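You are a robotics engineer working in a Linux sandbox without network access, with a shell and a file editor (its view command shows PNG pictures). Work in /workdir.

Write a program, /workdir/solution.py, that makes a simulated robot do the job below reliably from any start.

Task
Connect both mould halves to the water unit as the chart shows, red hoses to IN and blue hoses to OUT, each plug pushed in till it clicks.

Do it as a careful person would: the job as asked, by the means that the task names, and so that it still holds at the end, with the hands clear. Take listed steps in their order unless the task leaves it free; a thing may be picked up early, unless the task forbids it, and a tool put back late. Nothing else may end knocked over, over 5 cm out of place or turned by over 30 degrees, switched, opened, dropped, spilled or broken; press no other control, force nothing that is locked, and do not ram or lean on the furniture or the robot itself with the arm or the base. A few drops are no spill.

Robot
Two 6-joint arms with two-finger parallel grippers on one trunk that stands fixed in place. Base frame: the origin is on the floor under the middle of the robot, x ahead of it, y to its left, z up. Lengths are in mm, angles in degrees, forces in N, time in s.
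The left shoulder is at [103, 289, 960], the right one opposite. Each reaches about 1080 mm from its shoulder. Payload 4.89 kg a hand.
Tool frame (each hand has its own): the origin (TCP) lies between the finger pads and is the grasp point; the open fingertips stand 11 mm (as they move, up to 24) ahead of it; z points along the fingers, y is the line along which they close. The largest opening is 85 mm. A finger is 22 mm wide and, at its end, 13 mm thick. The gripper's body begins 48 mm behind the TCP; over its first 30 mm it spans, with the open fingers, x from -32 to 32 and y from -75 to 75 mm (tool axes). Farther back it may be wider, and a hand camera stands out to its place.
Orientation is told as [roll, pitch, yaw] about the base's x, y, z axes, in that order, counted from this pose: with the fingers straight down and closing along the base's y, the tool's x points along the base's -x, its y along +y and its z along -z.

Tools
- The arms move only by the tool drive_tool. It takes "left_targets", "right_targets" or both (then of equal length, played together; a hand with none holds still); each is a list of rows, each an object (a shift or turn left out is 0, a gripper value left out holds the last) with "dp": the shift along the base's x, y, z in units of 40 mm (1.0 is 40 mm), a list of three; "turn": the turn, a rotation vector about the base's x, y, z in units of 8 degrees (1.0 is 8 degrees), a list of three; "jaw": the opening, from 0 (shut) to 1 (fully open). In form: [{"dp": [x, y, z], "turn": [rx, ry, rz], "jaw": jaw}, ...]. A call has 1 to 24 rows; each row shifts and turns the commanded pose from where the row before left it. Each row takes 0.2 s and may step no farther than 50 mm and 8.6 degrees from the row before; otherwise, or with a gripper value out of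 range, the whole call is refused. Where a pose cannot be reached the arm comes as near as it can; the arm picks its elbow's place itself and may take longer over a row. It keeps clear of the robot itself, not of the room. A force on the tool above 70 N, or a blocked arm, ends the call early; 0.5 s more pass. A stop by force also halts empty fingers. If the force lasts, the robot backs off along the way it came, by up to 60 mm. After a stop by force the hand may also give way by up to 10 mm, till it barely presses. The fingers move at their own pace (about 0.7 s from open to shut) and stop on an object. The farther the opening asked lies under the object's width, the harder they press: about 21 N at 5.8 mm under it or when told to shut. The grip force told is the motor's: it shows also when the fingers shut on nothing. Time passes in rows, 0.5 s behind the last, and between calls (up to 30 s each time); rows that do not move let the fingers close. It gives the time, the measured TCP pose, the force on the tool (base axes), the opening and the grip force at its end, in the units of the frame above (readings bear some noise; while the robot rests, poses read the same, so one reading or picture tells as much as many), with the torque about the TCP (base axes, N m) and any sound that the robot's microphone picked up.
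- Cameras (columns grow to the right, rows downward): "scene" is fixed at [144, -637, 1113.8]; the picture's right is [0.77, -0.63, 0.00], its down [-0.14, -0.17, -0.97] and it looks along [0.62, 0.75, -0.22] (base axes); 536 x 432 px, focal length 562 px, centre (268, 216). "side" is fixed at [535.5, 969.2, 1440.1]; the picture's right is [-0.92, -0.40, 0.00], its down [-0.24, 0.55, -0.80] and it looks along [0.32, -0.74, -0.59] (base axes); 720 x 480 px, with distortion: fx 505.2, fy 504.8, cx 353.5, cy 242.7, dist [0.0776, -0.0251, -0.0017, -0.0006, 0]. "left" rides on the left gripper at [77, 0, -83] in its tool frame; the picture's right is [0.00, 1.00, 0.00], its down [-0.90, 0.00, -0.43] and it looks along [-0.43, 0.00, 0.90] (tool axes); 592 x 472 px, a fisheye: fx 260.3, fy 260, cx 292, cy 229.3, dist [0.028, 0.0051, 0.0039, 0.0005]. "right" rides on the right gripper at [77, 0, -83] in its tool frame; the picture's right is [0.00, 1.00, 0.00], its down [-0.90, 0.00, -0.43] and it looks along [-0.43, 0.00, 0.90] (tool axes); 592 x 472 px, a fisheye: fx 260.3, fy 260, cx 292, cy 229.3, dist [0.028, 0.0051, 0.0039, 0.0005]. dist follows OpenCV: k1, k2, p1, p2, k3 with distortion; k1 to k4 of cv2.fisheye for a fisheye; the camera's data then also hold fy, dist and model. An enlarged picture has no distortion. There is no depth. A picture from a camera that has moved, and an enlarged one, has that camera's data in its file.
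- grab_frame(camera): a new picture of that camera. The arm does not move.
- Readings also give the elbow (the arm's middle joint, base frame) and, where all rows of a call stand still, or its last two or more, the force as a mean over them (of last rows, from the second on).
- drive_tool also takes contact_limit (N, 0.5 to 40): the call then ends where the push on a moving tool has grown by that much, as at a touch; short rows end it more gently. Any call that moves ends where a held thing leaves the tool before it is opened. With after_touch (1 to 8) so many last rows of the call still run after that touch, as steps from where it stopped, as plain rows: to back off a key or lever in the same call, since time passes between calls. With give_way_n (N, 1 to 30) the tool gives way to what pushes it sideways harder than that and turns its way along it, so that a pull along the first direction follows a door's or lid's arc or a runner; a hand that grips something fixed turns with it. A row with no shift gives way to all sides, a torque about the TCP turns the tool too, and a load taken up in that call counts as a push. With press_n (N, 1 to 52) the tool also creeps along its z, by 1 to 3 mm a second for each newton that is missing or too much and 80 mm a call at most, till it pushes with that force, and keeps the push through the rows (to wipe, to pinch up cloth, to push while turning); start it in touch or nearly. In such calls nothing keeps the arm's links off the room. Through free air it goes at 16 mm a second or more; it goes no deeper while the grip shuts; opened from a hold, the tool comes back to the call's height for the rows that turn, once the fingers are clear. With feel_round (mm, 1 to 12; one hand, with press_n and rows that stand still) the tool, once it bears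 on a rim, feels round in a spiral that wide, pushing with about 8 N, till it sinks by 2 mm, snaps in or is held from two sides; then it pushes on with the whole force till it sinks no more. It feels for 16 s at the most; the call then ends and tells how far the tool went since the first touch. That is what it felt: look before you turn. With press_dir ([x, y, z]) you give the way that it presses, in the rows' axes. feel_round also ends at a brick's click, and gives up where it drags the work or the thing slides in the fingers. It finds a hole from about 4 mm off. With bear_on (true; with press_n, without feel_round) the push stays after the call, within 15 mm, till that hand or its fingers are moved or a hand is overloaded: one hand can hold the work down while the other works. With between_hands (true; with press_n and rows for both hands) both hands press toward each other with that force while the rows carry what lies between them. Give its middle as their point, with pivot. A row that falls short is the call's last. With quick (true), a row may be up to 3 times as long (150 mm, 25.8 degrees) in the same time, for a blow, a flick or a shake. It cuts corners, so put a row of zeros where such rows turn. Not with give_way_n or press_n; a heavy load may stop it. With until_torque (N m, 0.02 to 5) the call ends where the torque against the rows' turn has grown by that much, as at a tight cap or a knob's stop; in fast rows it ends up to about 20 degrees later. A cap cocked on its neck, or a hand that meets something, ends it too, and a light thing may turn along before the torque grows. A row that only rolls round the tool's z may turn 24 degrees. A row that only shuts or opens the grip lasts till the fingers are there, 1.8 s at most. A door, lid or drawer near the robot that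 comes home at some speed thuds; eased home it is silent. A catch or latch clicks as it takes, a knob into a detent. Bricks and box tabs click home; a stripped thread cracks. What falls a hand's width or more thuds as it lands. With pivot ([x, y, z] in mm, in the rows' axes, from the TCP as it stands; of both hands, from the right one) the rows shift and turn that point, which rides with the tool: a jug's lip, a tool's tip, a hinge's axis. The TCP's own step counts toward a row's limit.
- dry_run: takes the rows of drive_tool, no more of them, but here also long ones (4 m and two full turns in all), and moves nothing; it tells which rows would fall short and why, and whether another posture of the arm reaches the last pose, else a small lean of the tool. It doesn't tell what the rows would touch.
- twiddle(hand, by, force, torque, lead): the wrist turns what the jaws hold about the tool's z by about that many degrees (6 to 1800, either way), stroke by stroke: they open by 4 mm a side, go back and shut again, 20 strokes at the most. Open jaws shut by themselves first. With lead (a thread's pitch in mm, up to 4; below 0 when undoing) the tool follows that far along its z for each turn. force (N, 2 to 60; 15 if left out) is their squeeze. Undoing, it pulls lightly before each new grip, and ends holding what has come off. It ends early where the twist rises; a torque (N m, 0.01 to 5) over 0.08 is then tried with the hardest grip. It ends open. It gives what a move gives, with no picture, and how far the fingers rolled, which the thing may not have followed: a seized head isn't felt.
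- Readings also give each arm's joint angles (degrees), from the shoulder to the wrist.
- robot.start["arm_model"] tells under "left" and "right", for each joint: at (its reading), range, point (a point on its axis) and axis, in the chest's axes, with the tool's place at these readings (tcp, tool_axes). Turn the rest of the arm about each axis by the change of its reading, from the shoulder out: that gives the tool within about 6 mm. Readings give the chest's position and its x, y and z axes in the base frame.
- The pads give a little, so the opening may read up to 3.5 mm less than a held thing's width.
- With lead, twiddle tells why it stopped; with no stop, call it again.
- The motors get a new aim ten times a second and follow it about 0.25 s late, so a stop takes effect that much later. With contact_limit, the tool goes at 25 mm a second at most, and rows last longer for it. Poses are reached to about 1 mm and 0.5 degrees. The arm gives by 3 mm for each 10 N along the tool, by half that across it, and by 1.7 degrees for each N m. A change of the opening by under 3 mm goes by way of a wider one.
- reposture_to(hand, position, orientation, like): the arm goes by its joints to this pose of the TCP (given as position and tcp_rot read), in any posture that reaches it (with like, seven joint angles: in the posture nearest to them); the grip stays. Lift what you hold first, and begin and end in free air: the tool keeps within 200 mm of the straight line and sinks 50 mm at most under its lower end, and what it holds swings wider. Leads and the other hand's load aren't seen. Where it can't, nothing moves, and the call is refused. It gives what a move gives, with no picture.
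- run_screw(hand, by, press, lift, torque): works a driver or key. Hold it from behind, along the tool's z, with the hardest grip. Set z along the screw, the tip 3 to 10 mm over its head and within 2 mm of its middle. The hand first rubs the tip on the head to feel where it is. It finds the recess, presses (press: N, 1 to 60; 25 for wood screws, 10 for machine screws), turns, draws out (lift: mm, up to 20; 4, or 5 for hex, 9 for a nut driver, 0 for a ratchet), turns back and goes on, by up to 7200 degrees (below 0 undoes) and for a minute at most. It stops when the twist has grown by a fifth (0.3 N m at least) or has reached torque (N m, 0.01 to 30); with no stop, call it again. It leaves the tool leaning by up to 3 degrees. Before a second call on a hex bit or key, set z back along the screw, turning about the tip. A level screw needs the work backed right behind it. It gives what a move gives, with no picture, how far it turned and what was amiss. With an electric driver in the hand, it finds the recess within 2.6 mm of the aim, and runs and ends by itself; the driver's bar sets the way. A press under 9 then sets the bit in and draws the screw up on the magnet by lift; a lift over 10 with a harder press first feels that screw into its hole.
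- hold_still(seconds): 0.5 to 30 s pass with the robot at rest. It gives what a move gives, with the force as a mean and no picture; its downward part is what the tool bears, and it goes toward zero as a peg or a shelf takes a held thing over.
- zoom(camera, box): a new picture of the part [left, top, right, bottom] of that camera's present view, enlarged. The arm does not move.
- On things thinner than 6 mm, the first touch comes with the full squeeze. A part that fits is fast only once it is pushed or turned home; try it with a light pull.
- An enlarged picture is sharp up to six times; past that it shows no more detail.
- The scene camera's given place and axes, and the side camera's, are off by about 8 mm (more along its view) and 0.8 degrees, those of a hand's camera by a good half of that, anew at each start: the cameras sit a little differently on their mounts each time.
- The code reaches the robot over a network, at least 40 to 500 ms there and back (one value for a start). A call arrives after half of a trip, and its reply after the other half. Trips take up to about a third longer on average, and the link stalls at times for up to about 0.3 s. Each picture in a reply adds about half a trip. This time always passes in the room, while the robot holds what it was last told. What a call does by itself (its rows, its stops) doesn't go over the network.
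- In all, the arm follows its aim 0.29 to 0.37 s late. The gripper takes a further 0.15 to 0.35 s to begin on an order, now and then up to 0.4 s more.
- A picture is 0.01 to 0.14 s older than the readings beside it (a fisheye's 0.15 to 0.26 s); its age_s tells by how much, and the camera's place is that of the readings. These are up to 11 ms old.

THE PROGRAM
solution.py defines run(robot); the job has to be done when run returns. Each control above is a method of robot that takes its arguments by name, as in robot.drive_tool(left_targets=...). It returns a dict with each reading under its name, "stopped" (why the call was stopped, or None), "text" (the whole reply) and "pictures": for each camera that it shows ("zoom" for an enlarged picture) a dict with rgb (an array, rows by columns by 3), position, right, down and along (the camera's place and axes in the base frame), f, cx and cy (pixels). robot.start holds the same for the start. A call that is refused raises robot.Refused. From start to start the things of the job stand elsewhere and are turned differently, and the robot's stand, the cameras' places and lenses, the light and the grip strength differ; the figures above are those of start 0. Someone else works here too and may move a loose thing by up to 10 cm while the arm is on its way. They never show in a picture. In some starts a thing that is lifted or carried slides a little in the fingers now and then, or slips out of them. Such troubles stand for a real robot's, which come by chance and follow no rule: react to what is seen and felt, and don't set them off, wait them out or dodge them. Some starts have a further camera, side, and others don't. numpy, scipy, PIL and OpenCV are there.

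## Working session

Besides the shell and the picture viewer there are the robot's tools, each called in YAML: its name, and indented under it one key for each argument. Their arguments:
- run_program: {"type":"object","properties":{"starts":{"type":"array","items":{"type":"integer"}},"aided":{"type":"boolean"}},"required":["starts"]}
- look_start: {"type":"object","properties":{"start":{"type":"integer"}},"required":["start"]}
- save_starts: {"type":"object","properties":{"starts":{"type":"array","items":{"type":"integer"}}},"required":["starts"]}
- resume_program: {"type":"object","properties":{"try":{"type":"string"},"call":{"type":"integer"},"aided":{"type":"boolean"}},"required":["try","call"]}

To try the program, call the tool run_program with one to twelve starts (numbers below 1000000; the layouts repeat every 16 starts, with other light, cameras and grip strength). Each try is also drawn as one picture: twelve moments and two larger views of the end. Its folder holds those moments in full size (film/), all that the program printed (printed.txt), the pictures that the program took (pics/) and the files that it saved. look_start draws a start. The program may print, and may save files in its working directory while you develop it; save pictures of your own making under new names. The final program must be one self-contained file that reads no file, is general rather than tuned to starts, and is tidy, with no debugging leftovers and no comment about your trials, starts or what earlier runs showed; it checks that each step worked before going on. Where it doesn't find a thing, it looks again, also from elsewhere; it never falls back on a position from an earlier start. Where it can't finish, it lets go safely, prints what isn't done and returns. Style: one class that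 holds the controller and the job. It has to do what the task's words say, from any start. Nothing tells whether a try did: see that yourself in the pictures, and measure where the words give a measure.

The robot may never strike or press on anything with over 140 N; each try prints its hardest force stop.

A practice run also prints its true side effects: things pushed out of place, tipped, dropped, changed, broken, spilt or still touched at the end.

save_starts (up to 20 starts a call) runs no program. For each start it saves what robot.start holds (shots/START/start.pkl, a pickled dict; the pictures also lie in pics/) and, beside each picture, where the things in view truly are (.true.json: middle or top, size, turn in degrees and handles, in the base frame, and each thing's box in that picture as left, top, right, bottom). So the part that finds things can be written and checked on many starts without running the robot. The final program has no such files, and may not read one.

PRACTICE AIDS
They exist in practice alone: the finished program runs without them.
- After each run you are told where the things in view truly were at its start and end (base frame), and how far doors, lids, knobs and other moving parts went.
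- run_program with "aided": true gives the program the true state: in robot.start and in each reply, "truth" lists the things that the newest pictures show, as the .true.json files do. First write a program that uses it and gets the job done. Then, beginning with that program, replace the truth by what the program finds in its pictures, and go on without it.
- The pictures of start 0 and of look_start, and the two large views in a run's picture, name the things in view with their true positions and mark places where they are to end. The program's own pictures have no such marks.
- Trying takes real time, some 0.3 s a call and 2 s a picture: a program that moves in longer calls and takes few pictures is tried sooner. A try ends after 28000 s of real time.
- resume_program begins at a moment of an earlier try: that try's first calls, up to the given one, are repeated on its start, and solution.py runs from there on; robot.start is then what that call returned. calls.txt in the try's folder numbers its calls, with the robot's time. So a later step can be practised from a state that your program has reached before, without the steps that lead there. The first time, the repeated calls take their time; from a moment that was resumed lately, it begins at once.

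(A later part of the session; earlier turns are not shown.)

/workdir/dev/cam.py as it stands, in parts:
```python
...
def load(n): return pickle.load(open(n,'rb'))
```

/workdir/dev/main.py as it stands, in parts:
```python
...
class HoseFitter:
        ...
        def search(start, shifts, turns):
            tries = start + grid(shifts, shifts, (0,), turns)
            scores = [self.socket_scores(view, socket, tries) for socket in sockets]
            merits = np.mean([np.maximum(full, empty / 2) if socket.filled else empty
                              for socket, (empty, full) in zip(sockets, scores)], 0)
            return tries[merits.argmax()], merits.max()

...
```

```bash
cd /workdir; sed -n 800,1130p dev/main.py; cat dev/dbg.py
```

```text
            gains = wanted[0] - wanted - (harm - harm[0]).clip(min=-5) - 0.05 * np.linalg.norm(moves, axis=1)
            gains[~self.stays_on_table(lines, index, moves)] = 0
            used = sum(np.linalg.norm(grasp.spot[:3, 3] - spot) < 15 for spot in self.used_holds)
            far = np.linalg.norm(grasp.spot[:3, 3] - hoses[0].line[3])
            for i in np.argsort(-gains)[:12]:
                if gains[i] > 0 and wanted[0] - wanted[i] > 2:
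                    yield gains[i] + 0.5 * grasp.merit - 10 * used - 0.03 * far, grasp, moves[i]

    def plan_shift(self, hoses):
        """Which hose to grip and where to lay it so that the first hose's plug comes free: hand, grasp and motion."""
        near = [hose for hose in hoses if cKDTree(hose.line).query(hoses[0].line[:7])[0].min() < 60]
        options = [option for hose in near for option in self.shifts(hose, hoses)]
        for _, grasp, (x, y, turn) in sorted(options, key=lambda option: -option[0]):
            centre = grasp.spot[:3, 3]
            motion = frame(centre + (x, y, 0), turn) @ frame(-centre)
            path = [self.blend(grasp.tool, motion @ grasp.tool, share) for share in np.linspace(0, 1, 8)]
            hand = self.nearer_hand(*path)
            if all(self.hand_room(tool, grasp.opening) > 1 and self.stretch(hand, tool) < REACH for tool in path):
                return hand, grasp, motion
        return None

    def plan_roll(self, mouth, grip):
        """The least roll about the plug's axis that keeps the hand off the boxes when the plug is home."""
        body = hand_shape(RELEASE)
        body = body[body[:, 2] < -14]
        rooms = {roll: self.clearance(place(mouth @ frame((-SEATED, 0, 0), roll=roll) @ grip, body)).min()
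                 for roll in range(-45, 46, 5)}
        roll = max(rooms, key=lambda roll: min(rooms[roll], 7) - 0.05 * abs(roll))
        if rooms[roll] < 1:
            raise Setback('there is no room for the hand at the socket')
        return roll

    def plan_carry(self, start, goal, grip):
        """A way between two low poses that passes over the hoses and round the boxes."""
        rise = self.table + CARRY_HEIGHT - (goal @ np.linalg.inv(grip))[2, 3]
        above = frame(rise * UP) @ goal
        lifted = frame(max(above[2, 3] - start[2, 3], 10) * UP) @ start
        load = np.vstack([hand_shape(2 * PLUG_RADIUS)[::3], local(grip, grid((0, 14, TIP), (-6, 6), (0,)))])
        needed = min(12, *(self.clearance(place(tool, load)).min() - 1 for tool in (lifted, above)))
        for first, second in sorted(grid(*[(0, 25, 50, 80, 120)] * 2), key=sum):
            path = [lifted, frame((-first, 0, 0)) @ lifted, frame((-second, 0, 0)) @ above, above]
            if all(self.clearance(place(self.blend(a, b, share), load)).min() > needed
                   for a, b in zip(path, path[1:]) for share in np.linspace(0, 1, 25)):
                return path + [goal]
        raise Setback('there is no free way for the plug')

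    @staticmethod
    def blend(start, goal, share):
        pose = start + share * (goal - start)
        turn = Rotation.from_matrix(goal[:3, :3] @ start[:3, :3].T).as_rotvec()
        pose[:3, :3] = Rotation.from_rotvec(share * turn).as_matrix() @ start[:3, :3]
        return pose

    # Moving

    def pose(self, hand):
        roll, pitch, yaw = self.now[hand + '_tcp_rot']
        return frame(self.now[hand + '_position'], yaw, pitch, roll) @ FINGERS_DOWN

    def force(self, hand):
        return np.array(self.now[hand + '_wrist_force'])

    def drive(self, rows, **options):
        """Plays rows for one or both hands and tells whether they ran to their end.

        A plug clicks as it latches, and pops as it comes loose; the plugs near the hand are then in doubt.
        """
        count = max(map(len, rows.values()))
        for first in range(0, count, 24):
            targets = {hand + '_targets': (steps + [{'dp': [0, 0, 0]}] * count)[first:min(first + 24, count)]
                       for hand, steps in rows.items()}
            self.now = self.robot.drive_tool(**targets, **options)
            heard = ' '.join(line for line in self.now['text'].splitlines() if line.startswith('heard'))
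            self.clicked |= 'snap' in heard or 'click' in heard
            if 'pop' in heard:
                for socket in self.sockets:
                    socket.latched &= all(abs(self.pose(hand)[1, 3] - self.mouth(socket)[1, 3]) > 130 for hand in rows)
            if self.now['stopped']:
                return False
        return True

    @staticmethod
    def rows(path, step=45, rests=1, jaw=None):
        rows = []
        for start, goal in zip(path, path[1:]):
            shift = goal[:3, 3] - start[:3, 3]
            turn = Rotation.from_matrix(goal[:3, :3] @ start[:3, :3].T).as_rotvec(degrees=True)
            count = int(np.ceil(max(np.linalg.norm(shift) / step, np.linalg.norm(turn) / 8) - 1e-6))
            rows += [{'dp': (shift / count / 40).tolist(), 'turn': (turn / count / 8).tolist()} for _ in range(count)]
        rows += [{'dp': [0, 0, 0]}] * rests
        return rows if jaw is None else [{**row, 'jaw': jaw / 85} for row in rows]

    def travel(self, goals, jaw=None):
        """Moves through the free air above the boxes."""
        if not self.drive({hand: self.rows([self.pose(hand), goal], rests=2, jaw=jaw) for hand, goal in goals.items()}):
            raise Setback('a hand was stopped on its way')

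    def creep(self, hand, path, start=None, limit=15):
        """Moves slowly among the things, ready to stop at a touch."""
        start = self.pose(hand) if start is None else start
        if not self.drive({hand: self.rows([start, *path])}, contact_limit=limit):
            raise Setback('the hand met something or lost the plug')
        if np.linalg.norm(self.pose(hand)[:3, 3] - path[-1][:3, 3]) > 8:
            raise Setback('the hand fell short')

    def slide(self, hand, shift, step=45, rests=1, **options):
        return self.drive({hand: self.rows([np.eye(4), frame(shift)], step, rests)}, **options)

    def set_jaw(self, hand, opening):
        self.drive({hand: [{'jaw': opening / 85}, {'dp': [0, 0, 0]}]})
        return self.now[hand + '_grip_width']

    def touch_down(self, hand, depth):
        """Lowers the hand until it touches, so far at most, and eases off."""
        rows = self.rows([np.eye(4), frame(-depth * UP), frame((1 - depth) * UP)], max(1.5, depth / 20), rests=0)
        self.drive({hand: rows}, contact_limit=4, after_touch=1)

    def approach(self, hand, tool, opening):
        """Parks the other hand and brings this one to just above a pose."""
        other = next(name for name in HANDS if name != hand)
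        self.travel({hand: frame((self.table + SAFE_HEIGHT - tool[2, 3]) * UP) @ tool,
                     other: frame((520, 480 * HANDS[other], self.table + 330)) @ FINGERS_DOWN}, jaw=opening)
        self.creep(hand, [frame(45 * UP) @ tool])

    def let_go(self, hand):
        """Lays down the plug that the hand still holds, and rises to the free air; it opens wider if it snags."""
        if not self.boxes or self.pose(hand)[2, 3] > self.table + SAFE_HEIGHT - 10:
            return
        if self.now[hand + '_grasp_force'] > 4:
            drop = place(self.pose(hand), hand_shape(2 * PLUG_RADIUS))[:, 2].min() - self.table
            if self.now[hand + '_grip_width'] > 14 and drop > 8:
                if self.clearance(self.pose(hand)[:3, 3]) < 80:
                    self.slide(hand, (-45, 0, 0), contact_limit=8)
                self.touch_down(hand, drop)
            self.set_jaw(hand, max(self.now[hand + '_grip_width'], RELEASE))
        back = (8, 0, -30)
        for opening, limit in ((45, 10), (85, 10), (85, 20), (85, 30)):
            clear = self.pose(hand) @ frame(back)
            top = frame((self.table + SAFE_HEIGHT - clear[2, 3]) * UP) @ clear
            if self.drive({hand: self.rows([self.pose(hand), clear, top], rests=0)}, contact_limit=limit):
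                return
            self.set_jaw(hand, opening)
            back = (-10, 0, 0)

    # The job

    def pick(self, hand, grasp):
        """Takes a closer look from above the grasp, comes down on the table and grips."""
        self.failed_holds.append(grasp.pose[:3, 3])
        self.approach(hand, grasp.tool, grasp.opening)
        view = self.close_view(hand, place(grasp.pose, grid((-45, 40), (-40, 40), (0,))))
        self.locate_pixels(view)
        if grasp.way is BY_THE_HOSE:
            pose, share = self.fit_hose(view, grasp.pose, grasp.colour)
        else:
            pose, share = self.fit_plug(view, grasp.pose, grasp.colour, (6, 6, 3, 8, 5),
                                        [(), (6,), (-6,), (0, 6), (0, -6), (-8, 0, 8), (-16, 0, 16)], nose=True)
        if share < 0.55:
            raise Setback('the hose is no longer where it was seen')
        if abs(pose[2, 0]) < 0.08:
            pose = frame(pose[:3, 3], yaw_of(pose))
        grasp = self.plan_grasp(pose, grasp.colour, grasp.way, view, margin=0)
        if not grasp.usable:
            raise Setback('there is no room for the fingers')
        if abs(grasp.opening - view.opening) > 1.5:
            self.set_jaw(hand, grasp.opening)
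        self.creep(hand, [frame(35 * UP) @ grasp.tool, frame(6 * UP) @ grasp.tool], view.tool, limit=8)
        self.touch_down(hand, 10)
        if self.pose(hand)[2, 3] > grasp.tool[2, 3] + 5:
            raise Setback('a finger came down on something')
        excess = self.set_jaw(hand, grasp.way.shut) - 2 * grasp.way.radius
        if not -3 < excess < 2 or self.now[hand + '_grasp_force'] < 4:
            raise Setback('the fingers missed')
        self.failed_holds.clear()

    def shift(self, hand, grasp, motion):
        """Lays a hose elsewhere."""
        self.used_holds.append(grasp.spot[:3, 3])
        self.pick(hand, grasp)
        lifted = frame(22 * UP) @ self.pose(hand)
        self.creep(hand, [lifted, motion @ lifted])
        self.touch_down(hand, 22)
        self.set_jaw(hand, 2 * grasp.way.radius + 10)

    def aim(self, hand, socket, grip):
        """Sees the held plug and the socket's ring in one picture and works out the pose that lines them up."""
        mouth = self.mouth(socket)
        for _ in range(4):
            held = place(self.pose(hand) @ np.linalg.inv(grip), grid((-TIP, TIP), (-10, 10), (-12, 12)))
            view = self.close_view(hand, np.vstack([held, place(mouth, grid((0,), (-16, 16), (-16, 16)))]))
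            slips = [(), (6,), (-6,), (0, 0, 0, 0, 14), (0, 0, 0, 0, -14), (-12,), (12,)]
            plug, share = self.fit_plug(view, view.tool @ np.linalg.inv(grip), socket.colour, (4, 1, 3, 1.5, 5),
                                        slips, nose=False)
            if share < 0.55:
                raise Setback('the plug does not sit well in the fingers')
            mouth, share = self.fit_rings(view, mouth, [(socket.colour, 0)], (3, 5, 5), (3, 2, 1),
                                          [(), (0, 4), (0, -4), (0, 0, 4), (0, 0, -4)], arc=110)
            if share < 0.55:
                raise Setback('the socket is not where it was seen')
            grip = np.linalg.inv(plug) @ view.tool
            roll = self.plan_roll(mouth, grip)
            goal = mouth @ frame((-TIP - STANDOFF, 0, 0), roll=roll) @ grip
            if np.linalg.norm(place(goal, local(view.tool, held)) - held, axis=1).max() < 4:
                return Record(mouth=mouth, grip=grip, roll=roll, start=view.tool, goal=goal)
            self.creep(hand, [goal], view.tool)
        raise Setback('the plug could not be lined up')

    def enter(self, hand, aim):
        """Eases the nose into the socket; gives how deep it went."""
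        axis = aim.mouth[:3, 0]
        near, inside = (frame((STANDOFF + depth) * axis) @ aim.goal for depth in (-4, 9))
        self.drive({hand: self.rows([aim.start, aim.goal, near], rests=0) + self.rows([near, inside], step=1)},
                   contact_limit=7)
        return (self.pose(hand)[:3, 3] - aim.goal[:3, 3]) @ axis - STANDOFF

    def is_fast(self, hand, axis, slack):
        """Tries the plug with a light pull."""
        start = self.pose(hand)[:3, 3]
        for _ in range(6):
            pull = (self.force(hand) - slack) @ axis
            if pull > 6:
                return True
            if (start - self.pose(hand)[:3, 3]) @ axis > 6:
                break
            self.slide(hand, (pull - 8.5) / STIFFNESS * axis, step=2, rests=3)
        return False

    def make_fast(self, hand, socket, mouth, roll, slack):
        """Tries a plug in its socket. While it is loose, the fingers straddle its ferrule and push on its sleeve."""
        for _ in range(3):
            if not self.clicked:
                self.set_jaw(hand, RELEASE)
                self.creep(hand, [mouth @ frame(AT_FERRULE, roll=roll) @ GRIP])
                self.set_jaw(hand, 9)
                self.slide(hand, 28 * mouth[:3, 0], step=1.5, rests=3, contact_limit=30)
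                self.set_jaw(hand, RELEASE)
                self.creep(hand, [mouth @ frame(AT_SLEEVE, roll=roll) @ GRIP])
                if self.set_jaw(hand, 0) < 9:
                    raise Setback('the plug has dropped out')
            socket.latched = self.is_fast(hand, mouth[:3, 0], slack)
            if socket.latched:
                break
            self.clicked = False
            self.slide(hand, 16 * mouth[:3, 0], step=1.5, rests=3, contact_limit=28)
        self.set_jaw(hand, RELEASE)

    def secure(self, socket):
        """Goes back to a plug that sits in its socket but may not be latched."""
        socket.tries += 1
        mouth = self.mouth(socket)
        roll = self.plan_roll(mouth, GRIP)
        tool = mouth @ frame(AT_FERRULE, roll=roll) @ GRIP
        hand = self.nearer_hand(tool)
        self.approach(hand, tool, RELEASE)
        self.clicked = False
        self.make_fast(hand, socket, mouth, roll, self.force(hand))

    def connect(self, hand, socket):
        """Carries the held plug to the socket and pushes it in till it clicks."""
        mouth, grip = self.mouth(socket), GRIP
        goal = mouth @ frame((-TIP - STANDOFF, 0, 0), roll=self.plan_roll(mouth, grip)) @ grip
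        self.creep(hand, self.plan_carry(self.pose(hand), goal, grip))
        self.clicked = False
        for _ in range(6):
            aim = self.aim(hand, socket, grip)
            mouth, grip, axis, slack = aim.mouth, aim.grip, aim.mouth[:3, 0], self.force(hand)
            depth = self.enter(hand, aim)
            if depth > 4.5:
                break
            self.slide(hand, -(depth + STANDOFF) * axis, step=8)
        else:
            raise Setback('the plug did not go in')
        socket.filled = True
        finger_gap = -local(mouth, place(self.pose(hand), FINGER))[:, 0].max()
        self.slide(hand, min(TIP - SEATED - depth + 7, finger_gap + 2) * axis, step=1.5, rests=3, contact_limit=28)
        self.make_fast(hand, socket, mouth, aim.roll, slack)

    def attempt(self, hoses):
        """One go at the next plug: it is connected, or first laid better if it is hemmed in or far off its side.

        A hose that is begun is finished first. Blue comes before red, as its loop lies inside the red one.
        Of two hoses that cross, the upper one comes first, as the lower one would carry it along.
        """
        hoses.sort(key=lambda hose: (hose.socket.tries // 6, hose.loose, hose.colour != 'blue',
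                                     -hose.line[:, 0].mean()))
        hose = hoses[0]
        if hose.loose:
            hose = next((other for other in hoses[1:] if other.socket.tries < 6 and self.lies_under(hose, other)), hose)
            hoses.sort(key=lambda other: other is not hose)
        plug, socket = hose.plugs[0], hose.socket
        socket.tries += 1
        grasp = self.plan_grasp(plug.pose, hose.colour, TO_CONNECT, plug.view, margin=1)
        ready = plug.score and grasp.usable and not (hose.loose and self.inward(hose, hose.line) > 80)
        plan = None if ready else self.plan_shift(hoses)
        if plan:
            self.shift(*plan)
        elif plug.score:
            hand = self.nearer_hand(grasp.tool, self.mouth(socket) @ frame((-SEATED, 0, 0)) @ GRIP)
            self.pick(hand, grasp)
            self.connect(hand, socket)

    def run(self):
        for _ in range(40):
            try:
                if not self.boxes:
                    self.find_boxes()
                hoses = self.look_over()
                unsure = [socket for socket in self.sockets if socket.filled and not socket.latched]
                if unsure and (not hoses or unsure[0].tries < 6):
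                    self.secure(unsure[0])
                elif hoses:
                    self.attempt(hoses)
                else:
                    break
            except (Setback, self.robot.Refused) as setback:
                print('Trying again, as', setback)
                self.boxes_in_doubt = bool(self.boxes)
            for hand in HANDS:
                self.let_go(hand)
        missing = [socket.name for socket in self.sockets if not socket.latched]
        print('Not connected: ' + ', '.join(missing) if missing else 'All eight plugs are clicked in.')


def run(robot):
    HoseFitter(robot).run()


# ---- development harness ----
import pickle, os, traceback
LOG = open('log.txt', 'a')
def r1(x): return np.round(np.array(x, float), 1).tolist()
def six(T): return r1([*T[:3, 3], *Rotation.from_matrix(T[:3, :3]).as_euler('ZYX', degrees=True)])
class Dbg(HoseFitter):
    n = 0
    truth = None
    def log(s, *a): print('%6.1f' % s.now['t'], *a, file=LOG, flush=True)
    def __init__(s, robot):
        super().__init__(robot)
        for name in ('zoom', 'grab_frame'):
            pass
    def wide_view(s, h):
        v = super().wide_view(h); s.wide = s.n; return v
    def keep(s, hand, reply, key):
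        s.n += 1; s.truth = reply.get('truth')
        pickle.dump({'pic': dict(reply['pictures'][key]), 'hand': hand, 'truth': s.truth, 'camera': s.camera[hand], 'boxes': s.boxes, 'table': s.table,
                     'filled': [k.name for k in s.sockets if k.filled],
                     'read': {k: v for k, v in s.now.items() if k != 'pictures'}}, open('v%03d.pkl' % s.n, 'wb'))
        return reply
    def drive(s, rows, **o):
        ok = super().drive(rows, **o)
        h = list(rows)[0]
        heard = [l for l in s.now['text'].splitlines() if l.startswith('heard')]
        if len(rows) == 1 or heard or not ok:
            s.log('   drv', h[0], len(rows[h]), o.get('contact_limit', ''), s.now[h + '_position'], s.now[h + '_tcp_rot'], 'F', s.now[h + '_wrist_force'], 'w', s.now[h + '_grip_width'], s.now[h + '_grasp_force'], (s.now['stopped'] or '')[:90], *heard)
        return ok
    def vs_truth(s, pose, colour):
        T = [t for t in s.truth or [] if t['name'] == colour + ' hose plug']
        if not T: return ''
        t = min(T, key=lambda t: np.linalg.norm(t['centre'] - pose[:3, 3]))
        return 'err %s tilt %s' % (six(np.linalg.inv(frame(t['centre'], t['yaw'] + 90)) @ pose)[:5], t['tilt'])
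    def fit_plug(s, view, guess, colour, sigma, starts, nose):
        p, q = super().fit_plug(view, guess, colour, sigma, starts, nose)
        s.log(' hover' if nose else ' held', 'v%03d' % s.n, 'q %.2f' % q, 'd', six(np.linalg.inv(guess) @ p)[:5], 'at', six(p)[:5], s.vs_truth(p, colour)); s.lastplug = p
        return p, q
    def fit_rings(s, view, guess, rings, sigma, reaches, starts=((),), arc=175):
        p, q = super().fit_rings(view, guess, rings, sigma, reaches, starts, arc)
        if arc < 170: s.log(' ring', 'q %.2f' % q, 'd', six(np.linalg.inv(guess) @ p)[:3], 'at', six(p)[:4], 'tip', r1(local(p, place(s.lastplug, (TIP, 0, 0)))))
        return p, q
    def find_boxes(s):
        super().find_boxes(); s.log('survey', s.n, {k: six(v)[:4] for k, v in s.boxes.items()}, [r1(c - CAMERA) for c in s.camera.values()])
    def follow_boxes(s):
        old = dict(s.boxes); super().follow_boxes()
        moved = {k: six(v)[:4] for k, v in s.boxes.items() if v is not old[k]}
        s.log('follow', s.n, moved, ''.join('.xX'[k.filled + k.latched] for k in s.sockets))
        if moved: print('moved', end='; ')
    def lies_under(s, a, b):
        n = s.n; u = super().lies_under(a, b)
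        if s.n > n: s.log(' UNDER', 'v%03d' % s.n, a.socket.name, b.socket.name, u); print('cross', u, end='; ')
        return u
    def secure(s, k):
        s.log('SECURE', k.name); print('secure', end='; '); super().secure(k)
    def look_over(s):
        hoses = super().look_over()
        s.log('jobs v%03d' % s.wide, ' | '.join('%s %s' % (h.socket.name, [[round(x) for x in (*p.pose[:2, 3], yaw_of(p.pose), 100 * p.score)] for p in h.plugs]) for h in hoses))
        return hoses
    def say(s, g): return 'way %s at %s yaw %.0f lean %s open %.0f room %.1f merit %.1f %s' % ('C' if g.way is TO_CONNECT else 'P' if g.way is BY_THE_PLUG else 'H', r1(g.spot[:2, 3]), yaw_of(g.spot), six(g.tool @ FINGERS_DOWN)[4:], g.opening, s.hand_room(g.tool, g.opening), g.merit, g.usable)
    def pick(s, hand, g):
        s.log('CHOSE', hand, g.colour, s.say(g)); return super().pick(hand, g)
    def plan_grasp(s, pose, colour, way, view, margin):
        g = super().plan_grasp(pose, colour, way, view, margin)
        if margin == 0: s.log(' regrasp', 'v%03d' % s.n, s.say(g))
        return g
    def connect(s, hand, socket):
        s.log(' connect', socket.name); return super().connect(hand, socket)
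    def shift(s, hand, g, m):
        s.log(' SHIFT', r1(place(m, g.spot[:3, 3]) - g.spot[:3, 3]), r1(yaw_of(m))); print('shift', end='; '); return super().shift(hand, g, m)
    def attempt(s, hoses):
        try: super().attempt(hoses)
        except Exception as e:
            s.log(' SETBACK', repr(e)); raise
    def plan_roll(s, *a):
        r = super().plan_roll(*a)
        if r: s.log(' roll', r)
        return r
    def enter(s, *a):
        d = super().enter(*a); s.log(' enter depth %.1f' % d)
        return d
    def make_fast(s, *a):
        if not s.clicked: s.log(' press_home'); print('shoulder', end='; ')
        return super().make_fast(*a)
    def is_fast(s, *a):
        d = super().is_fast(*a); s.log(' fast', d, 'clicked', s.clicked); return d
import sys
class Tap:
    def __init__(s, robot): s.robot = robot
    def __getattr__(s, k): return getattr(s.robot, k)
    def zoom(s, camera, box): return s.job.keep(camera, s.robot.zoom(camera=camera, box=box), 'zoom')
    def grab_frame(s, camera): return s.job.keep(camera, s.robot.grab_frame(camera=camera), camera)
def run(robot):
    tap = Tap(robot); job = Dbg(tap); tap.job = job
    job.run()
    print('t=%.0f pics=%d tries=%d' % (job.now['t'], job.n, sum(k.tries for k in job.sockets)))
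```

```bash
cd /workdir; ls runs | tail -30; ls runs/022_start71 | head -20; grep -n "" runs/022_start71/log.txt | sed -n '/connect SUPPLY B/,+45p' | cut -c1-260
```

```text
020_start54
020_start57
020_start59
020_start60
020_start64
020_start65
020_start67
020_start71
020_start72
020_start77
020_start79
020_start81
021_start15
021_start55
021_start63
021_start7
021_start71
021_start79
022_start103
022_start111
022_start119
022_start127
022_start54
022_start71
022_start79
022_start87
022_start88
022_start93
022_start95
022_start97
calls.txt
film
film.png
log.txt
pics
printed.txt
solution.py
v001.pkl
v002.pkl
v003.pkl
v004.pkl
v005.pkl
v006.pkl
v007.pkl
v008.pkl
v009.pkl
v010.pkl
v011.pkl
v012.pkl
v013.pkl
185: 502.1  connect SUPPLY B
186: 508.6    drv l 12 15 [774.8, 112.1, 821.2] [0.3, -25.1, 14.0] F [0.5, 0.7, -1.3] w 0.2 22.2 stopped in row 9 (left hand): the held thing left the tool; the commanded pose is now the 
187: 508.6  SETBACK Setback('the hand met something or lost the plug')
188: 510.2    drv l 2  [774.7, 111.9, 821.1] [0.4, -25.1, 14.1] F [-0.2, 0.5, -0.7] w 28.1 0.1 
189: 515.4    drv l 3 10 [755.1, 106.5, 928.3] [0.4, -25.1, 14.1] F [0.2, -0.2, -0.5] w 28.1 0.1 
190: 525.6 follow 62 {} XXXX.XX.
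191: 525.6 jobs v058 SUPPLY B [[754, 134, 42, 100], [683, -253, -64, 100]]
192: 525.6 CHOSE left red way C at [749.8, 130.2] yaw 42 lean [-25.0, -0.0] open 28 room 70.1 merit 26.0 True
193: 536.4    drv l 4 15 [743.9, 124.2, 807.8] [-0.3, -25.2, 42.2] F [-0.9, -0.1, -0.5] w 27.2 0.0 
194: 536.4  hover v063 q 0.96 d [3.6, -1.3, 1.6, 0.6, -0.0] at [757.8, 135.7, 750.8, 42.6, -0.0] err [-1.0, -0.9, 1.8, 0.6, -0.0] tilt 90
195: 536.4  regrasp v063 way C at [753.4, 131.6] yaw 43 lean [-25.0, 0.0] open 28 room 65.8 merit 26.0 True
196: 539.9    drv l 3 8 [746.4, 129.2, 775.0] [0.4, -25.0, 42.5] F [1.0, 0.1, -0.2] w 27.2 0.0 
197: 542.3    drv l 8 4 [744.5, 128.2, 767.4] [0.3, -25.0, 42.5] F [-0.5, 0.4, -0.1] w 27.2 0.1 
198: 544.1    drv l 2  [744.4, 127.9, 767.8] [0.1, -24.9, 42.6] F [0.2, -0.2, 1.1] w 18.2 28.8 
199: 544.1  connect SUPPLY B
200: 550.8    drv l 10 15 [801.2, 112.9, 787.4] [-0.1, -24.8, 0.1] F [0.0, 0.3, -0.2] w 18.2 29.2 
201: 550.8  held v064 q 0.84 d [1.5, -0.0, 0.7, 0.9, -0.8] at [817.7, 113.6, 772.0, 1.0, -0.6] err [0.7, -0.4, 2.0, -0.0, -0.6] tilt 90
202: 550.8  ring q 0.98 d [0.3, -1.6, 3.6] at [863.0, 112.7, 774.7, 0.1] tip [-17.3, 1.4, -2.4]
203: 553.1    drv l 2 15 [797.6, 112.8, 790.9] [0.3, -24.3, -0.6] F [1.2, -0.2, -0.5] w 18.2 28.3 
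204: 553.1  held v065 q 0.81 d [-0.2, -0.0, 0.1, 0.1, 0.4] at [811.8, 110.3, 773.0, 0.3, 0.3] err [0.8, -2.7, -0.0, 0.3, 0.3] tilt 89
205: 553.1  ring q 0.97 d [-0.0, -2.4, -2.1] at [863.0, 110.3, 772.7, 0.1] tip [-23.1, 0.2, 0.2]
206: 558.6    drv l 16 7 [825.4, 112.4, 790.1] [0.0, -24.4, -1.1] F [-4.9, 0.4, 0.5] w 17.8 27.9 
207: 558.6  enter depth 5.5
208: 562.4    drv l 15 28 [838.7, 112.2, 792.8] [-0.2, -23.4, -0.9] F [-24.8, 1.2, 8.5] w 14.3 28.9 
209: 562.4  press_home
210: 565.2    drv l 2  [838.1, 112.9, 794.9] [-0.2, -23.4, -0.8] F [0.2, -0.8, -0.4] w 27.6 0.1 
211: 567.7    drv l 2 15 [810.8, 112.0, 779.6] [0.3, -26.2, -0.1] F [0.7, -0.3, 0.4] w 27.6 0.1 
212: 567.7  SETBACK Setback('the hand fell short')
213: 574.6    drv l 4 10 [789.2, 110.1, 924.3] [0.2, -25.9, -0.2] F [-0.7, 0.0, -0.9] w 27.6 0.1 
214: 584.8 follow 71 {} XXXXxXX.
215: 584.8 jobs v067 IN B [[672, -205, -70, 100]]
216: 584.8 SECURE SUPPLY B
217: 594.6    drv l 4 15 [803.5, 115.0, 828.4] [-0.1, -24.8, 0.3] F [-0.8, 0.9, 0.7] w 27.7 0.0 
218: 594.6  press_home
219: 595.9    drv l 2  [803.5, 115.0, 828.5] [-0.1, -24.8, 0.3] F [0.8, -0.3, -0.1] w 27.7 0.2 
220: 598.6    drv l 2 15 [799.7, 113.7, 782.7] [-0.1, -24.8, 0.3] F [0.6, -0.4, 0.2] w 27.7 0.1 
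221: 600.4    drv l 2  [801.3, 113.8, 782.1] [-0.1, -24.8, 0.3] F [-0.3, -0.8, 1.0] w 11.9 11.4 
222: 603.7    drv l 22 30 [806.1, 112.3, 778.6] [0.2, -23.7, -0.1] F [-2.2, 0.7, 2.8] w 11.9 11.2 stopped in row 13 (left hand): the force on the tool changed by as much as was asked; the 
223: 605.7    drv l 2  [806.0, 112.3, 778.8] [0.3, -23.8, -0.1] F [1.1, -0.1, 0.8] w 27.6 0.0 
224: 607.8    drv l 2 15 [833.0, 114.7, 786.1] [0.0, -25.0, -0.1] F [-0.5, 0.7, -0.9] w 27.6 0.2 
225: 609.4    drv l 2  [833.8, 114.1, 785.9] [-0.1, -25.0, -0.2] F [-0.4, -4.0, 0.3] w 17.9 28.7 
226: 611.2    drv l 5  [833.6, 114.1, 785.7] [-0.2, -25.3, -0.1] F [5.2, -2.7, 0.5] w 17.9 28.6 
227: 612.8    drv l 4  [830.9, 112.4, 785.3] [-0.3, -25.2, -0.3] F [2.2, -2.9, 0.8] w 17.9 28.8 
228: 614.4    drv l 4  [829.5, 112.9, 786.9] [-0.2, -25.1, -0.2] F [0.6, -2.3, 0.0] w 17.9 28.5 
229: 616.2    drv l 5  [825.0, 112.6, 785.6] [0.0, -25.0, 0.0] F [0.5, 0.0, 0.0] w 17.9 28.8 
230: 616.2  fast False clicked False
```

```bash
cd /workdir; cat dev/t12.py dev/t11.py dev/ld.py dev/sum.py dev/mk.sh dev/ed.py dev/show.py
```

```text
from t11 import *
def shade(j,view,h,i,n=3):
    a,b=h.line[np.clip([i-n,i+n],8,len(h.line)-9)]
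    ends=grid(np.arange(-8,9),np.arange(-8,9))[:,:,None]*unit(np.cross(b-a,UP))+(a,b)
    pts=np.linspace(ends[:,0],ends[:,1],40,axis=1)
    L=j.shows(view,h.colour,pts)*j.sample(view.rgb,j.project(view,pts)).max(-1)
    return gaussian_filter1d(L,1).min(1).max()
for s in (71,7,55,79,15,63):
    d='021_start%d'%s
    j,views,hoses=hoses_of(d,6)
    a,b=hoses[:2]; D=np.linalg.norm((a.line[:,None]-b.line[None])[...,:2],axis=-1); i,k=np.unravel_index(D.argmin(),D.shape)
    o=[]
    for n in (7,8,9,10):
        _,v,_=get('../runs/%s/v%03d.pkl'%(d,n))
        o.append(' '.join('%.2f'%(shade(j,v,a,i,m)/shade(j,v,b,k,m)) for m in (2,3,4)))
    print(s,a.socket.name,b.socket.name,i,k,o)
import re,sys,pickle,os
from ld import *
def hoses_of(d,n):
    j,views,truth=pair(d,n); cf='/tmp/h_%s_%d.pkl'%(d,n)
    if os.path.exists(cf): hoses=pickle.load(open(cf,'rb'))
    else: hoses=j.find_hoses(views); pickle.dump(hoses,open(cf,'wb'))
    return j,views,hoses
def prof(j,views,h,idx):
    out=[]
    for i in idx:
        a=h.line[min(i+2,len(h.line)-1)]-h.line[max(i-2,0)]; g=frame(h.line[i],bearing(a*np.sign(a[1])))
        f=[j.fit_hose(v,g,h.colour) for v in views]
        y=[local(g,p[:3,3])[1] for p,_ in f]; e=[local(g,v.eye) for v in views]
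        k=e[0][1]/e[0][2]-e[1][1]/e[1][2]
        out.append((y[1]-y[0],k,yaw_of(g),min(q for _,q in f)))
    return np.array(out)
if __name__=='__main__':
  for d in sys.argv[1:]:
    n=int(re.findall(r'jobs v(\d+)',open('../runs/%s/log.txt'%d).read())[0])
    j,views,hoses=hoses_of(d,n)
    for a in hoses:
        for b in hoses:
            if a is b: continue
            D=np.linalg.norm((a.line[:,None]-b.line[None])[...,:2],axis=-1)
            if D.min()<8:
                i=D.min(1).argmin(); idx=[k for k in range(i-4,i+32,2) if 0<=k<len(a.line)]
                P=prof(j,views,a,idx)
                print(d,a.socket.name,'x',b.socket.name,'i',i,'yaw %.0f k %.2f'%(P[idx.index(i),2],P[idx.index(i),1]),'d',np.round(P[:,0],1).tolist(),'k_end %.2f'%P[-1,1])
from main import *
from cam import load
class Fake:
    def __init__(s,st): s.start=st
def get(f):
    x=load(f); j=HoseFitter(Fake(x['read'])); j.camera[x['hand']]=x['camera']; j.boxes=x['boxes']; j.table=x['table']
    for k in j.sockets: k.filled=k.name in x['filled']
    j.table_edge=600
    return j,j.make_view(x['hand'],x['pic']),x
def pair(d,n):
    j,a,x=get('../runs/%s/v%03d.pkl'%(d,n-1)); j,b,y=get('../runs/%s/v%03d.pkl'%(d,n))
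    j.overview=[a,b]
    if j.table and a.fisheye is not None: j.locate_pixels(a); j.locate_pixels(b)
    return j,[a,b],(x['truth'] or [])+(y['truth'] or [])
import sys,re,glob
for d in sorted(glob.glob('../runs/%s_start*'%sys.argv[1])):
    L=open(d+'/log.txt').read()
    seq=re.findall(r'(SHIFT|connect \w+ \w|UNDER \S+ \w+ \w \w+ \w \w+|SETBACK Setback\(.{16}|SECURE|press_home|heard: pop|heard: thud|left the tool)',L)
    print(d[8:],' '.join(s.replace('connect ','').replace("SETBACK Setback('",'!').replace('SUPPLY ','S').replace('RETURN ','R').replace('OUT ','O').replace('IN ','I') for s in seq))
#!/bin/bash
cd /workdir; cat dev/main.py dev/dbg.py > solution.py; python3 -m pyflakes dev/main.py 2>/dev/null; python3 -c "import ast;ast.parse(open('solution.py').read())"; wc -l dev/main.py
class Ed:
    def __init__(e,f='/workdir/dev/main.py'): e.f=f; e.s=open(f).read()
    def between(e,a,b,new):
        i=e.s.index(a); j=e.s.index(b,i); e.s=e.s[:i]+new+e.s[j:]
    def rep(e,a,b):
        assert e.s.count(a)==1,(a,e.s.count(a)); e.s=e.s.replace(a,b)
    def save(e): open(e.f,'w').write(e.s)
import sys
from ld import *
from cam import plane
from mont import mont
def top(f):
    o=[]
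    d,n=f.rsplit(':',1); n=int(n)
    for k in (n-1,n):
        x=load('%s/v%03d.pkl'%(d,k)); p=dict(x['pic']); j,v,_=get('%s/v%03d.pkl'%(d,k)); p['position']=v.eye
        yc=x['boxes']['water unit'][1,3]
        o.append(plane(p,[960,yc+520,749],[0,-1,0],[-1,0,0],650,250,1.6))
    im=np.hstack([o[0][:,:325],o[1][:,325:]])[...,::-1].copy()
    cv2.putText(im,f.split('/')[-1],(4,16),0,0.55,(0,255,255),1)
    return im
if __name__=='__main__':
    ims=[]
    for a in sys.argv[1:]:
        if ':' in a: ims.append(top('../runs/'+a))
        else:
            import re
            ims+=[top('../runs/%s:%s'%(a,n)) for n in re.findall(r'jobs v(\d+)',open(f'../runs/{a}/log.txt').read())][:12]
    mont(ims,cols=3,size=650)
```

```bash
cd /workdir; grep -n "" runs/022_start71/log.txt | sed -n '230,275p' | cut -c1-230; echo; grep -h -B1 -E "drv . +[0-9]+ (28|30) " runs/0{19,20,22}_*/log.txt | grep -E "drv . +[0-9]+ (28|30) " | python3 -c "
import sys,re
import numpy as np
rows=[]
for l in sys.stdin:
    m=re.search(r'drv . (\d+) (28|30) (\[.*?\]) (\[.*?\]) F (\[.*?\]) w (\S+) (\S+) (.*)',l)
    rows.append((m[2],eval(m[5]),float(m[6]),float(m[7]),'snap' in l,'stopped' in l))
for lim in ('28','30'):
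  for sn in (True,False):
    for st in (True,False):
      r=[x for x in rows if x[0]==lim and x[4]==sn and x[5]==st]
      if r: print(lim,'snap',sn,'stopped',st,len(r),'F',np.percentile([-x[1][0] for x in r],[0,10,50,90,100]).round(1),'grip',np.percentile([x[3] for x in r],[0,50,100]))
"
```

```text
230: 616.2  fast False clicked False
231: 619.8    drv l 14 28 [836.5, 112.7, 787.1] [-0.1, -24.3, -0.2] F [-19.5, -2.4, 4.8] w 17.5 28.9 
232: 622.4    drv l 2  [836.5, 112.7, 787.2] [-0.1, -24.1, -0.2] F [-0.1, 0.5, 0.5] w 27.5 0.1 
233: 624.8    drv l 2 15 [807.3, 115.8, 781.3] [-0.1, -25.6, 0.4] F [0.5, 0.2, -0.1] w 27.5 0.0 
234: 627.5    drv l 2  [806.2, 115.8, 781.0] [0.1, -25.6, 0.0] F [-2.5, -3.6, -0.1] w 11.5 6.1 
235: 630.4    drv l 22 30 [810.2, 111.9, 780.9] [0.1, -24.3, -0.2] F [-1.5, -0.1, 3.1] w 11.1 6.3 stopped in row 11 (left hand): the force on the tool changed by as much as was asked; the 
236: 632.0    drv l 2  [810.5, 113.2, 779.3] [0.2, -24.3, -0.2] F [-0.2, 0.7, 0.2] w 27.6 0.0 
237: 634.0    drv l 2 15 [832.2, 115.1, 784.4] [0.0, -24.8, 0.0] F [-0.5, 0.4, 0.8] w 27.6 0.1 
238: 635.5    drv l 2  [831.3, 114.1, 785.1] [-0.3, -24.9, -0.2] F [-1.3, -3.0, 1.3] w 18.0 29.0 
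239: 637.3    drv l 5  [830.0, 114.1, 784.9] [-0.4, -25.0, 0.1] F [5.5, -3.8, 0.2] w 18.0 29.0 
240: 637.3  fast True clicked False
241: 639.3    drv l 2  [829.9, 114.1, 784.9] [-0.4, -25.0, 0.2] F [-0.5, -0.2, 0.5] w 27.3 0.2 
242: 646.0    drv l 4 10 [809.4, 114.2, 926.7] [-0.2, -24.8, 0.5] F [0.3, -0.2, -0.4] w 27.3 0.0 
243: 649.4 jobs v073 IN B [[667, -199, -72, 100]]
244: 649.4 CHOSE right red way C at [665.3, -193.7] yaw -72 lean [-25.0, -0.0] open 28 room 152.1 merit 26.0 True
245: 660.0    drv r 4 15 [663.2, -185.5, 813.2] [0.0, -24.9, -72.0] F [0.6, -0.7, 0.7] w 27.3 0.1 
246: 660.0  hover v074 q 0.95 d [-2.2, 3.6, 0.4, -1.6, 0.9] at [669.9, -196.1, 749.6, -73.6, 0.9] err [-3.1, -0.3, 0.6, 0.4, 0.9] tilt 90
247: 660.0  regrasp v074 way C at [668.2, -190.4] yaw -74 lean [-25.0, -0.0] open 28 room 148.2 merit 26.0 True
248: 663.3    drv r 3 8 [665.5, -185.1, 771.8] [-0.1, -24.8, -73.8] F [0.6, -0.1, 0.3] w 27.3 0.1 
249: 666.2    drv r 8 4 [666.5, -184.1, 766.6] [-0.1, -24.8, -73.8] F [-0.3, 0.7, -0.1] w 27.3 0.1 
250: 667.8    drv r 2  [666.5, -184.0, 766.7] [-0.1, -24.8, -73.8] F [1.0, 0.0, -0.1] w 17.1 29.1 
251: 667.8  connect IN B
252: 679.3    drv r 14 15 [824.9, -103.5, 791.0] [0.2, -25.6, -1.3] F [-0.7, -1.4, -0.7] w 16.9 28.9 
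253: 679.3  held v075 q 0.85 d [0.5, -0.0, -1.1, -0.3, -1.6] at [838.4, -101.8, 772.8, -1.5, -2.2] err [-0.6, 1.2, -0.2, -0.5, -2.2] tilt 93
254: 679.3  ring q 0.93 d [2.4, -0.8, -1.1] at [889.7, -104.5, 771.6, -1.0] tip [-23.4, 1.5, 2.3]
255: 683.3    drv r 16 7 [846.8, -104.3, 789.4] [0.0, -23.1, -0.5] F [-0.8, 0.3, -0.4] w 16.9 28.1 stopped in row 9 (right hand): the force on the tool changed by as much as was asked; the 
256: 683.3  enter depth -0.9
257: 684.9    drv r 4  [827.4, -104.1, 790.9] [-0.3, -23.1, -0.4] F [0.4, 0.4, -0.4] w 16.9 28.4 
258: 684.9  held v076 q 0.83 d [0.2, -0.0, -0.1, 0.0, 0.0] at [840.8, -101.3, 771.4, -0.8, 0.4] err [-1.3, 3.7, 0.4, 0.2, 0.4] tilt 90
259: 684.9  ring q 0.94 d [1.8, 1.3, -0.5] at [889.2, -102.4, 772.3, -1.0] tip [-20.5, 0.3, -1.0]
260: 690.4    drv r 16 7 [854.9, -105.2, 791.2] [0.2, -23.2, -1.0] F [-4.0, 1.1, -0.2] w 16.9 28.9 
261: 690.4  enter depth 7.9
262: 694.0    drv r 14 28 [863.4, -104.9, 791.1] [-0.1, -22.4, -1.0] F [-26.6, -0.8, 2.7] w 16.9 28.9  heard: snap
263: 696.5    drv r 9  [862.7, -104.7, 791.0] [0.2, -23.8, -1.1] F [12.9, 1.3, -2.4] w 16.9 28.5 
264: 696.5  fast True clicked True
265: 698.5    drv r 2  [862.7, -104.6, 791.0] [0.2, -23.8, -1.1] F [0.2, -0.1, -1.3] w 27.4 0.0 
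266: 704.9    drv r 4 10 [838.4, -106.1, 921.8] [0.2, -23.8, -1.1] F [0.0, -0.6, 0.5] w 27.4 0.1 
267: 707.5 jobs v078 

28 snap True stopped True 40 F [-2.   0.6  1.4  2.5  4.9] grip [23.9  37.45 43.1 ]
28 snap True stopped False 244 F [11.7 17.7 24.8 29.5 33.6] grip [17.7  32.05 43.2 ]
28 snap False stopped False 3 F [15.3 16.1 19.5 23.7 24.8] grip [28.9 28.9 33.4]
30 snap True stopped True 1 F [4.2 4.2 4.2 4.2 4.2] grip [8.1 8.1 8.1]
30 snap False stopped True 2 F [1.5 1.6 1.8 2.1 2.2] grip [ 6.3   8.75 11.2 ]
```

```bash
cd /workdir/dev; python3 - <<'E'
from cam import load
import numpy as np
for n in (64,65,66,67,68,69,70,71,72,73,77,78):
    x=load('../runs/022_start71/v%03d.pkl'%n)
    T=[t for t in x['truth'] or [] if 'plug' in t['name'] and abs(t['centre'][1]-113)<70 and t['centre'][0]>800]
    print(n,x['read']['t'],[(t['name'][:3],np.round(t['centre'],1).tolist(),t['yaw'],t['tilt']) for t in T])
print([t for t in x['truth'] if 'unit' in t['name']])
E
tail -30 ../runs/022_start71/printed.txt | cut -c1-400; grep -n "" ../runs/022_start71/calls.txt | sed -n '235,275p' | cut -c1-150
```

```text
64 550.8 [('red', [851.0, 166.0, 772.0], -89.0, 91), ('red', [817.0, 114.0, 770.0], -89.0, 90), ('blu', [850.0, 59.0, 772.0], -92.0, 91)]
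65 553.1 [('red', [851.0, 166.0, 772.0], -89.0, 91), ('red', [811.0, 113.0, 773.0], -90.0, 89), ('blu', [850.0, 59.0, 772.0], -92.0, 91)]
66 578.0 [('red', [851.0, 166.0, 772.0], -89.0, 91), ('red', [840.0, 112.0, 769.0], -90.0, 97), ('blu', [850.0, 59.0, 772.0], -92.0, 91)]
67 578.0 [('red', [851.0, 166.0, 772.0], -89.0, 91), ('red', [840.0, 112.0, 769.0], -90.0, 97), ('blu', [850.0, 59.0, 772.0], -92.0, 91)]
68 581.1 [('red', [851.0, 166.0, 772.0], -89.0, 91), ('red', [840.0, 112.0, 769.0], -90.0, 97), ('blu', [850.0, 59.0, 772.0], -92.0, 91)]
69 581.1 [('red', [851.0, 166.0, 772.0], -89.0, 91), ('red', [840.0, 112.0, 769.0], -90.0, 97), ('blu', [850.0, 59.0, 772.0], -92.0, 91)]
70 584.8 [('red', [851.0, 166.0, 772.0], -89.0, 91), ('red', [840.0, 112.0, 769.0], -90.0, 97), ('blu', [850.0, 59.0, 772.0], -92.0, 91)]
71 584.8 [('red', [851.0, 166.0, 772.0], -89.0, 91), ('red', [840.0, 112.0, 769.0], -90.0, 97), ('blu', [850.0, 59.0, 772.0], -92.0, 91)]
72 649.4 [('red', [851.0, 166.0, 772.0], -89.0, 91), ('red', [845.0, 113.0, 771.0], -91.0, 92), ('blu', [850.0, 59.0, 772.0], -92.0, 90)]
73 649.4 [('red', [851.0, 166.0, 772.0], -89.0, 91), ('red', [845.0, 113.0, 771.0], -91.0, 92), ('blu', [850.0, 59.0, 772.0], -92.0, 90)]
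77 707.5 [('red', [851.0, 166.0, 772.0], -89.0, 91), ('red', [845.0, 113.0, 771.0], -91.0, 92), ('blu', [850.0, 59.0, 772.0], -92.0, 90)]
78 707.5 [('red', [851.0, 166.0, 772.0], -89.0, 91), ('red', [845.0, 113.0, 771.0], -91.0, 92), ('blu', [850.0, 59.0, 772.0], -92.0, 90)]
[{'name': 'water unit', 'centre': [948.0, 140.0, 805.0], 'size': [220.0, 170.0, 130.0], 'yaw': -90.0, 'tilt': 0, 'foot_top_z': [740.0, 870.0]}]
shift; cross False; shift; Trying again, as the hose is no longer where it was seen
shift; Trying again, as the hose is no longer where it was seen
shift; Trying again, as the hand met something or lost the plug
shoulder; Trying again, as the hand fell short
secure; shoulder; All eight plugs are clicked in.
t=708 pics=78 tries=14
235:235 639.3 s drive_tool
236:236 646.0 s drive_tool
237:237 649.4 s drive_tool
238:238 649.6 s grab_frame
239:239 650.0 s grab_frame
240:240 654.5 s drive_tool
241:241 660.0 s drive_tool
242:242 660.2 s zoom
243:243 663.3 s drive_tool
244:244 666.2 s drive_tool
245:245 667.8 s drive_tool
246:246 679.3 s drive_tool
247:247 679.5 s zoom
248:248 683.3 s drive_tool
249:249 684.9 s drive_tool
250:250 685.1 s zoom
251:251 690.4 s drive_tool
252:252 694.0 s drive_tool
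253:253 696.5 s drive_tool
254:254 698.5 s drive_tool
255:255 704.9 s drive_tool
256:256 707.5 s drive_tool
257:257 707.7 s grab_frame
258:258 708.0 s grab_frame
```

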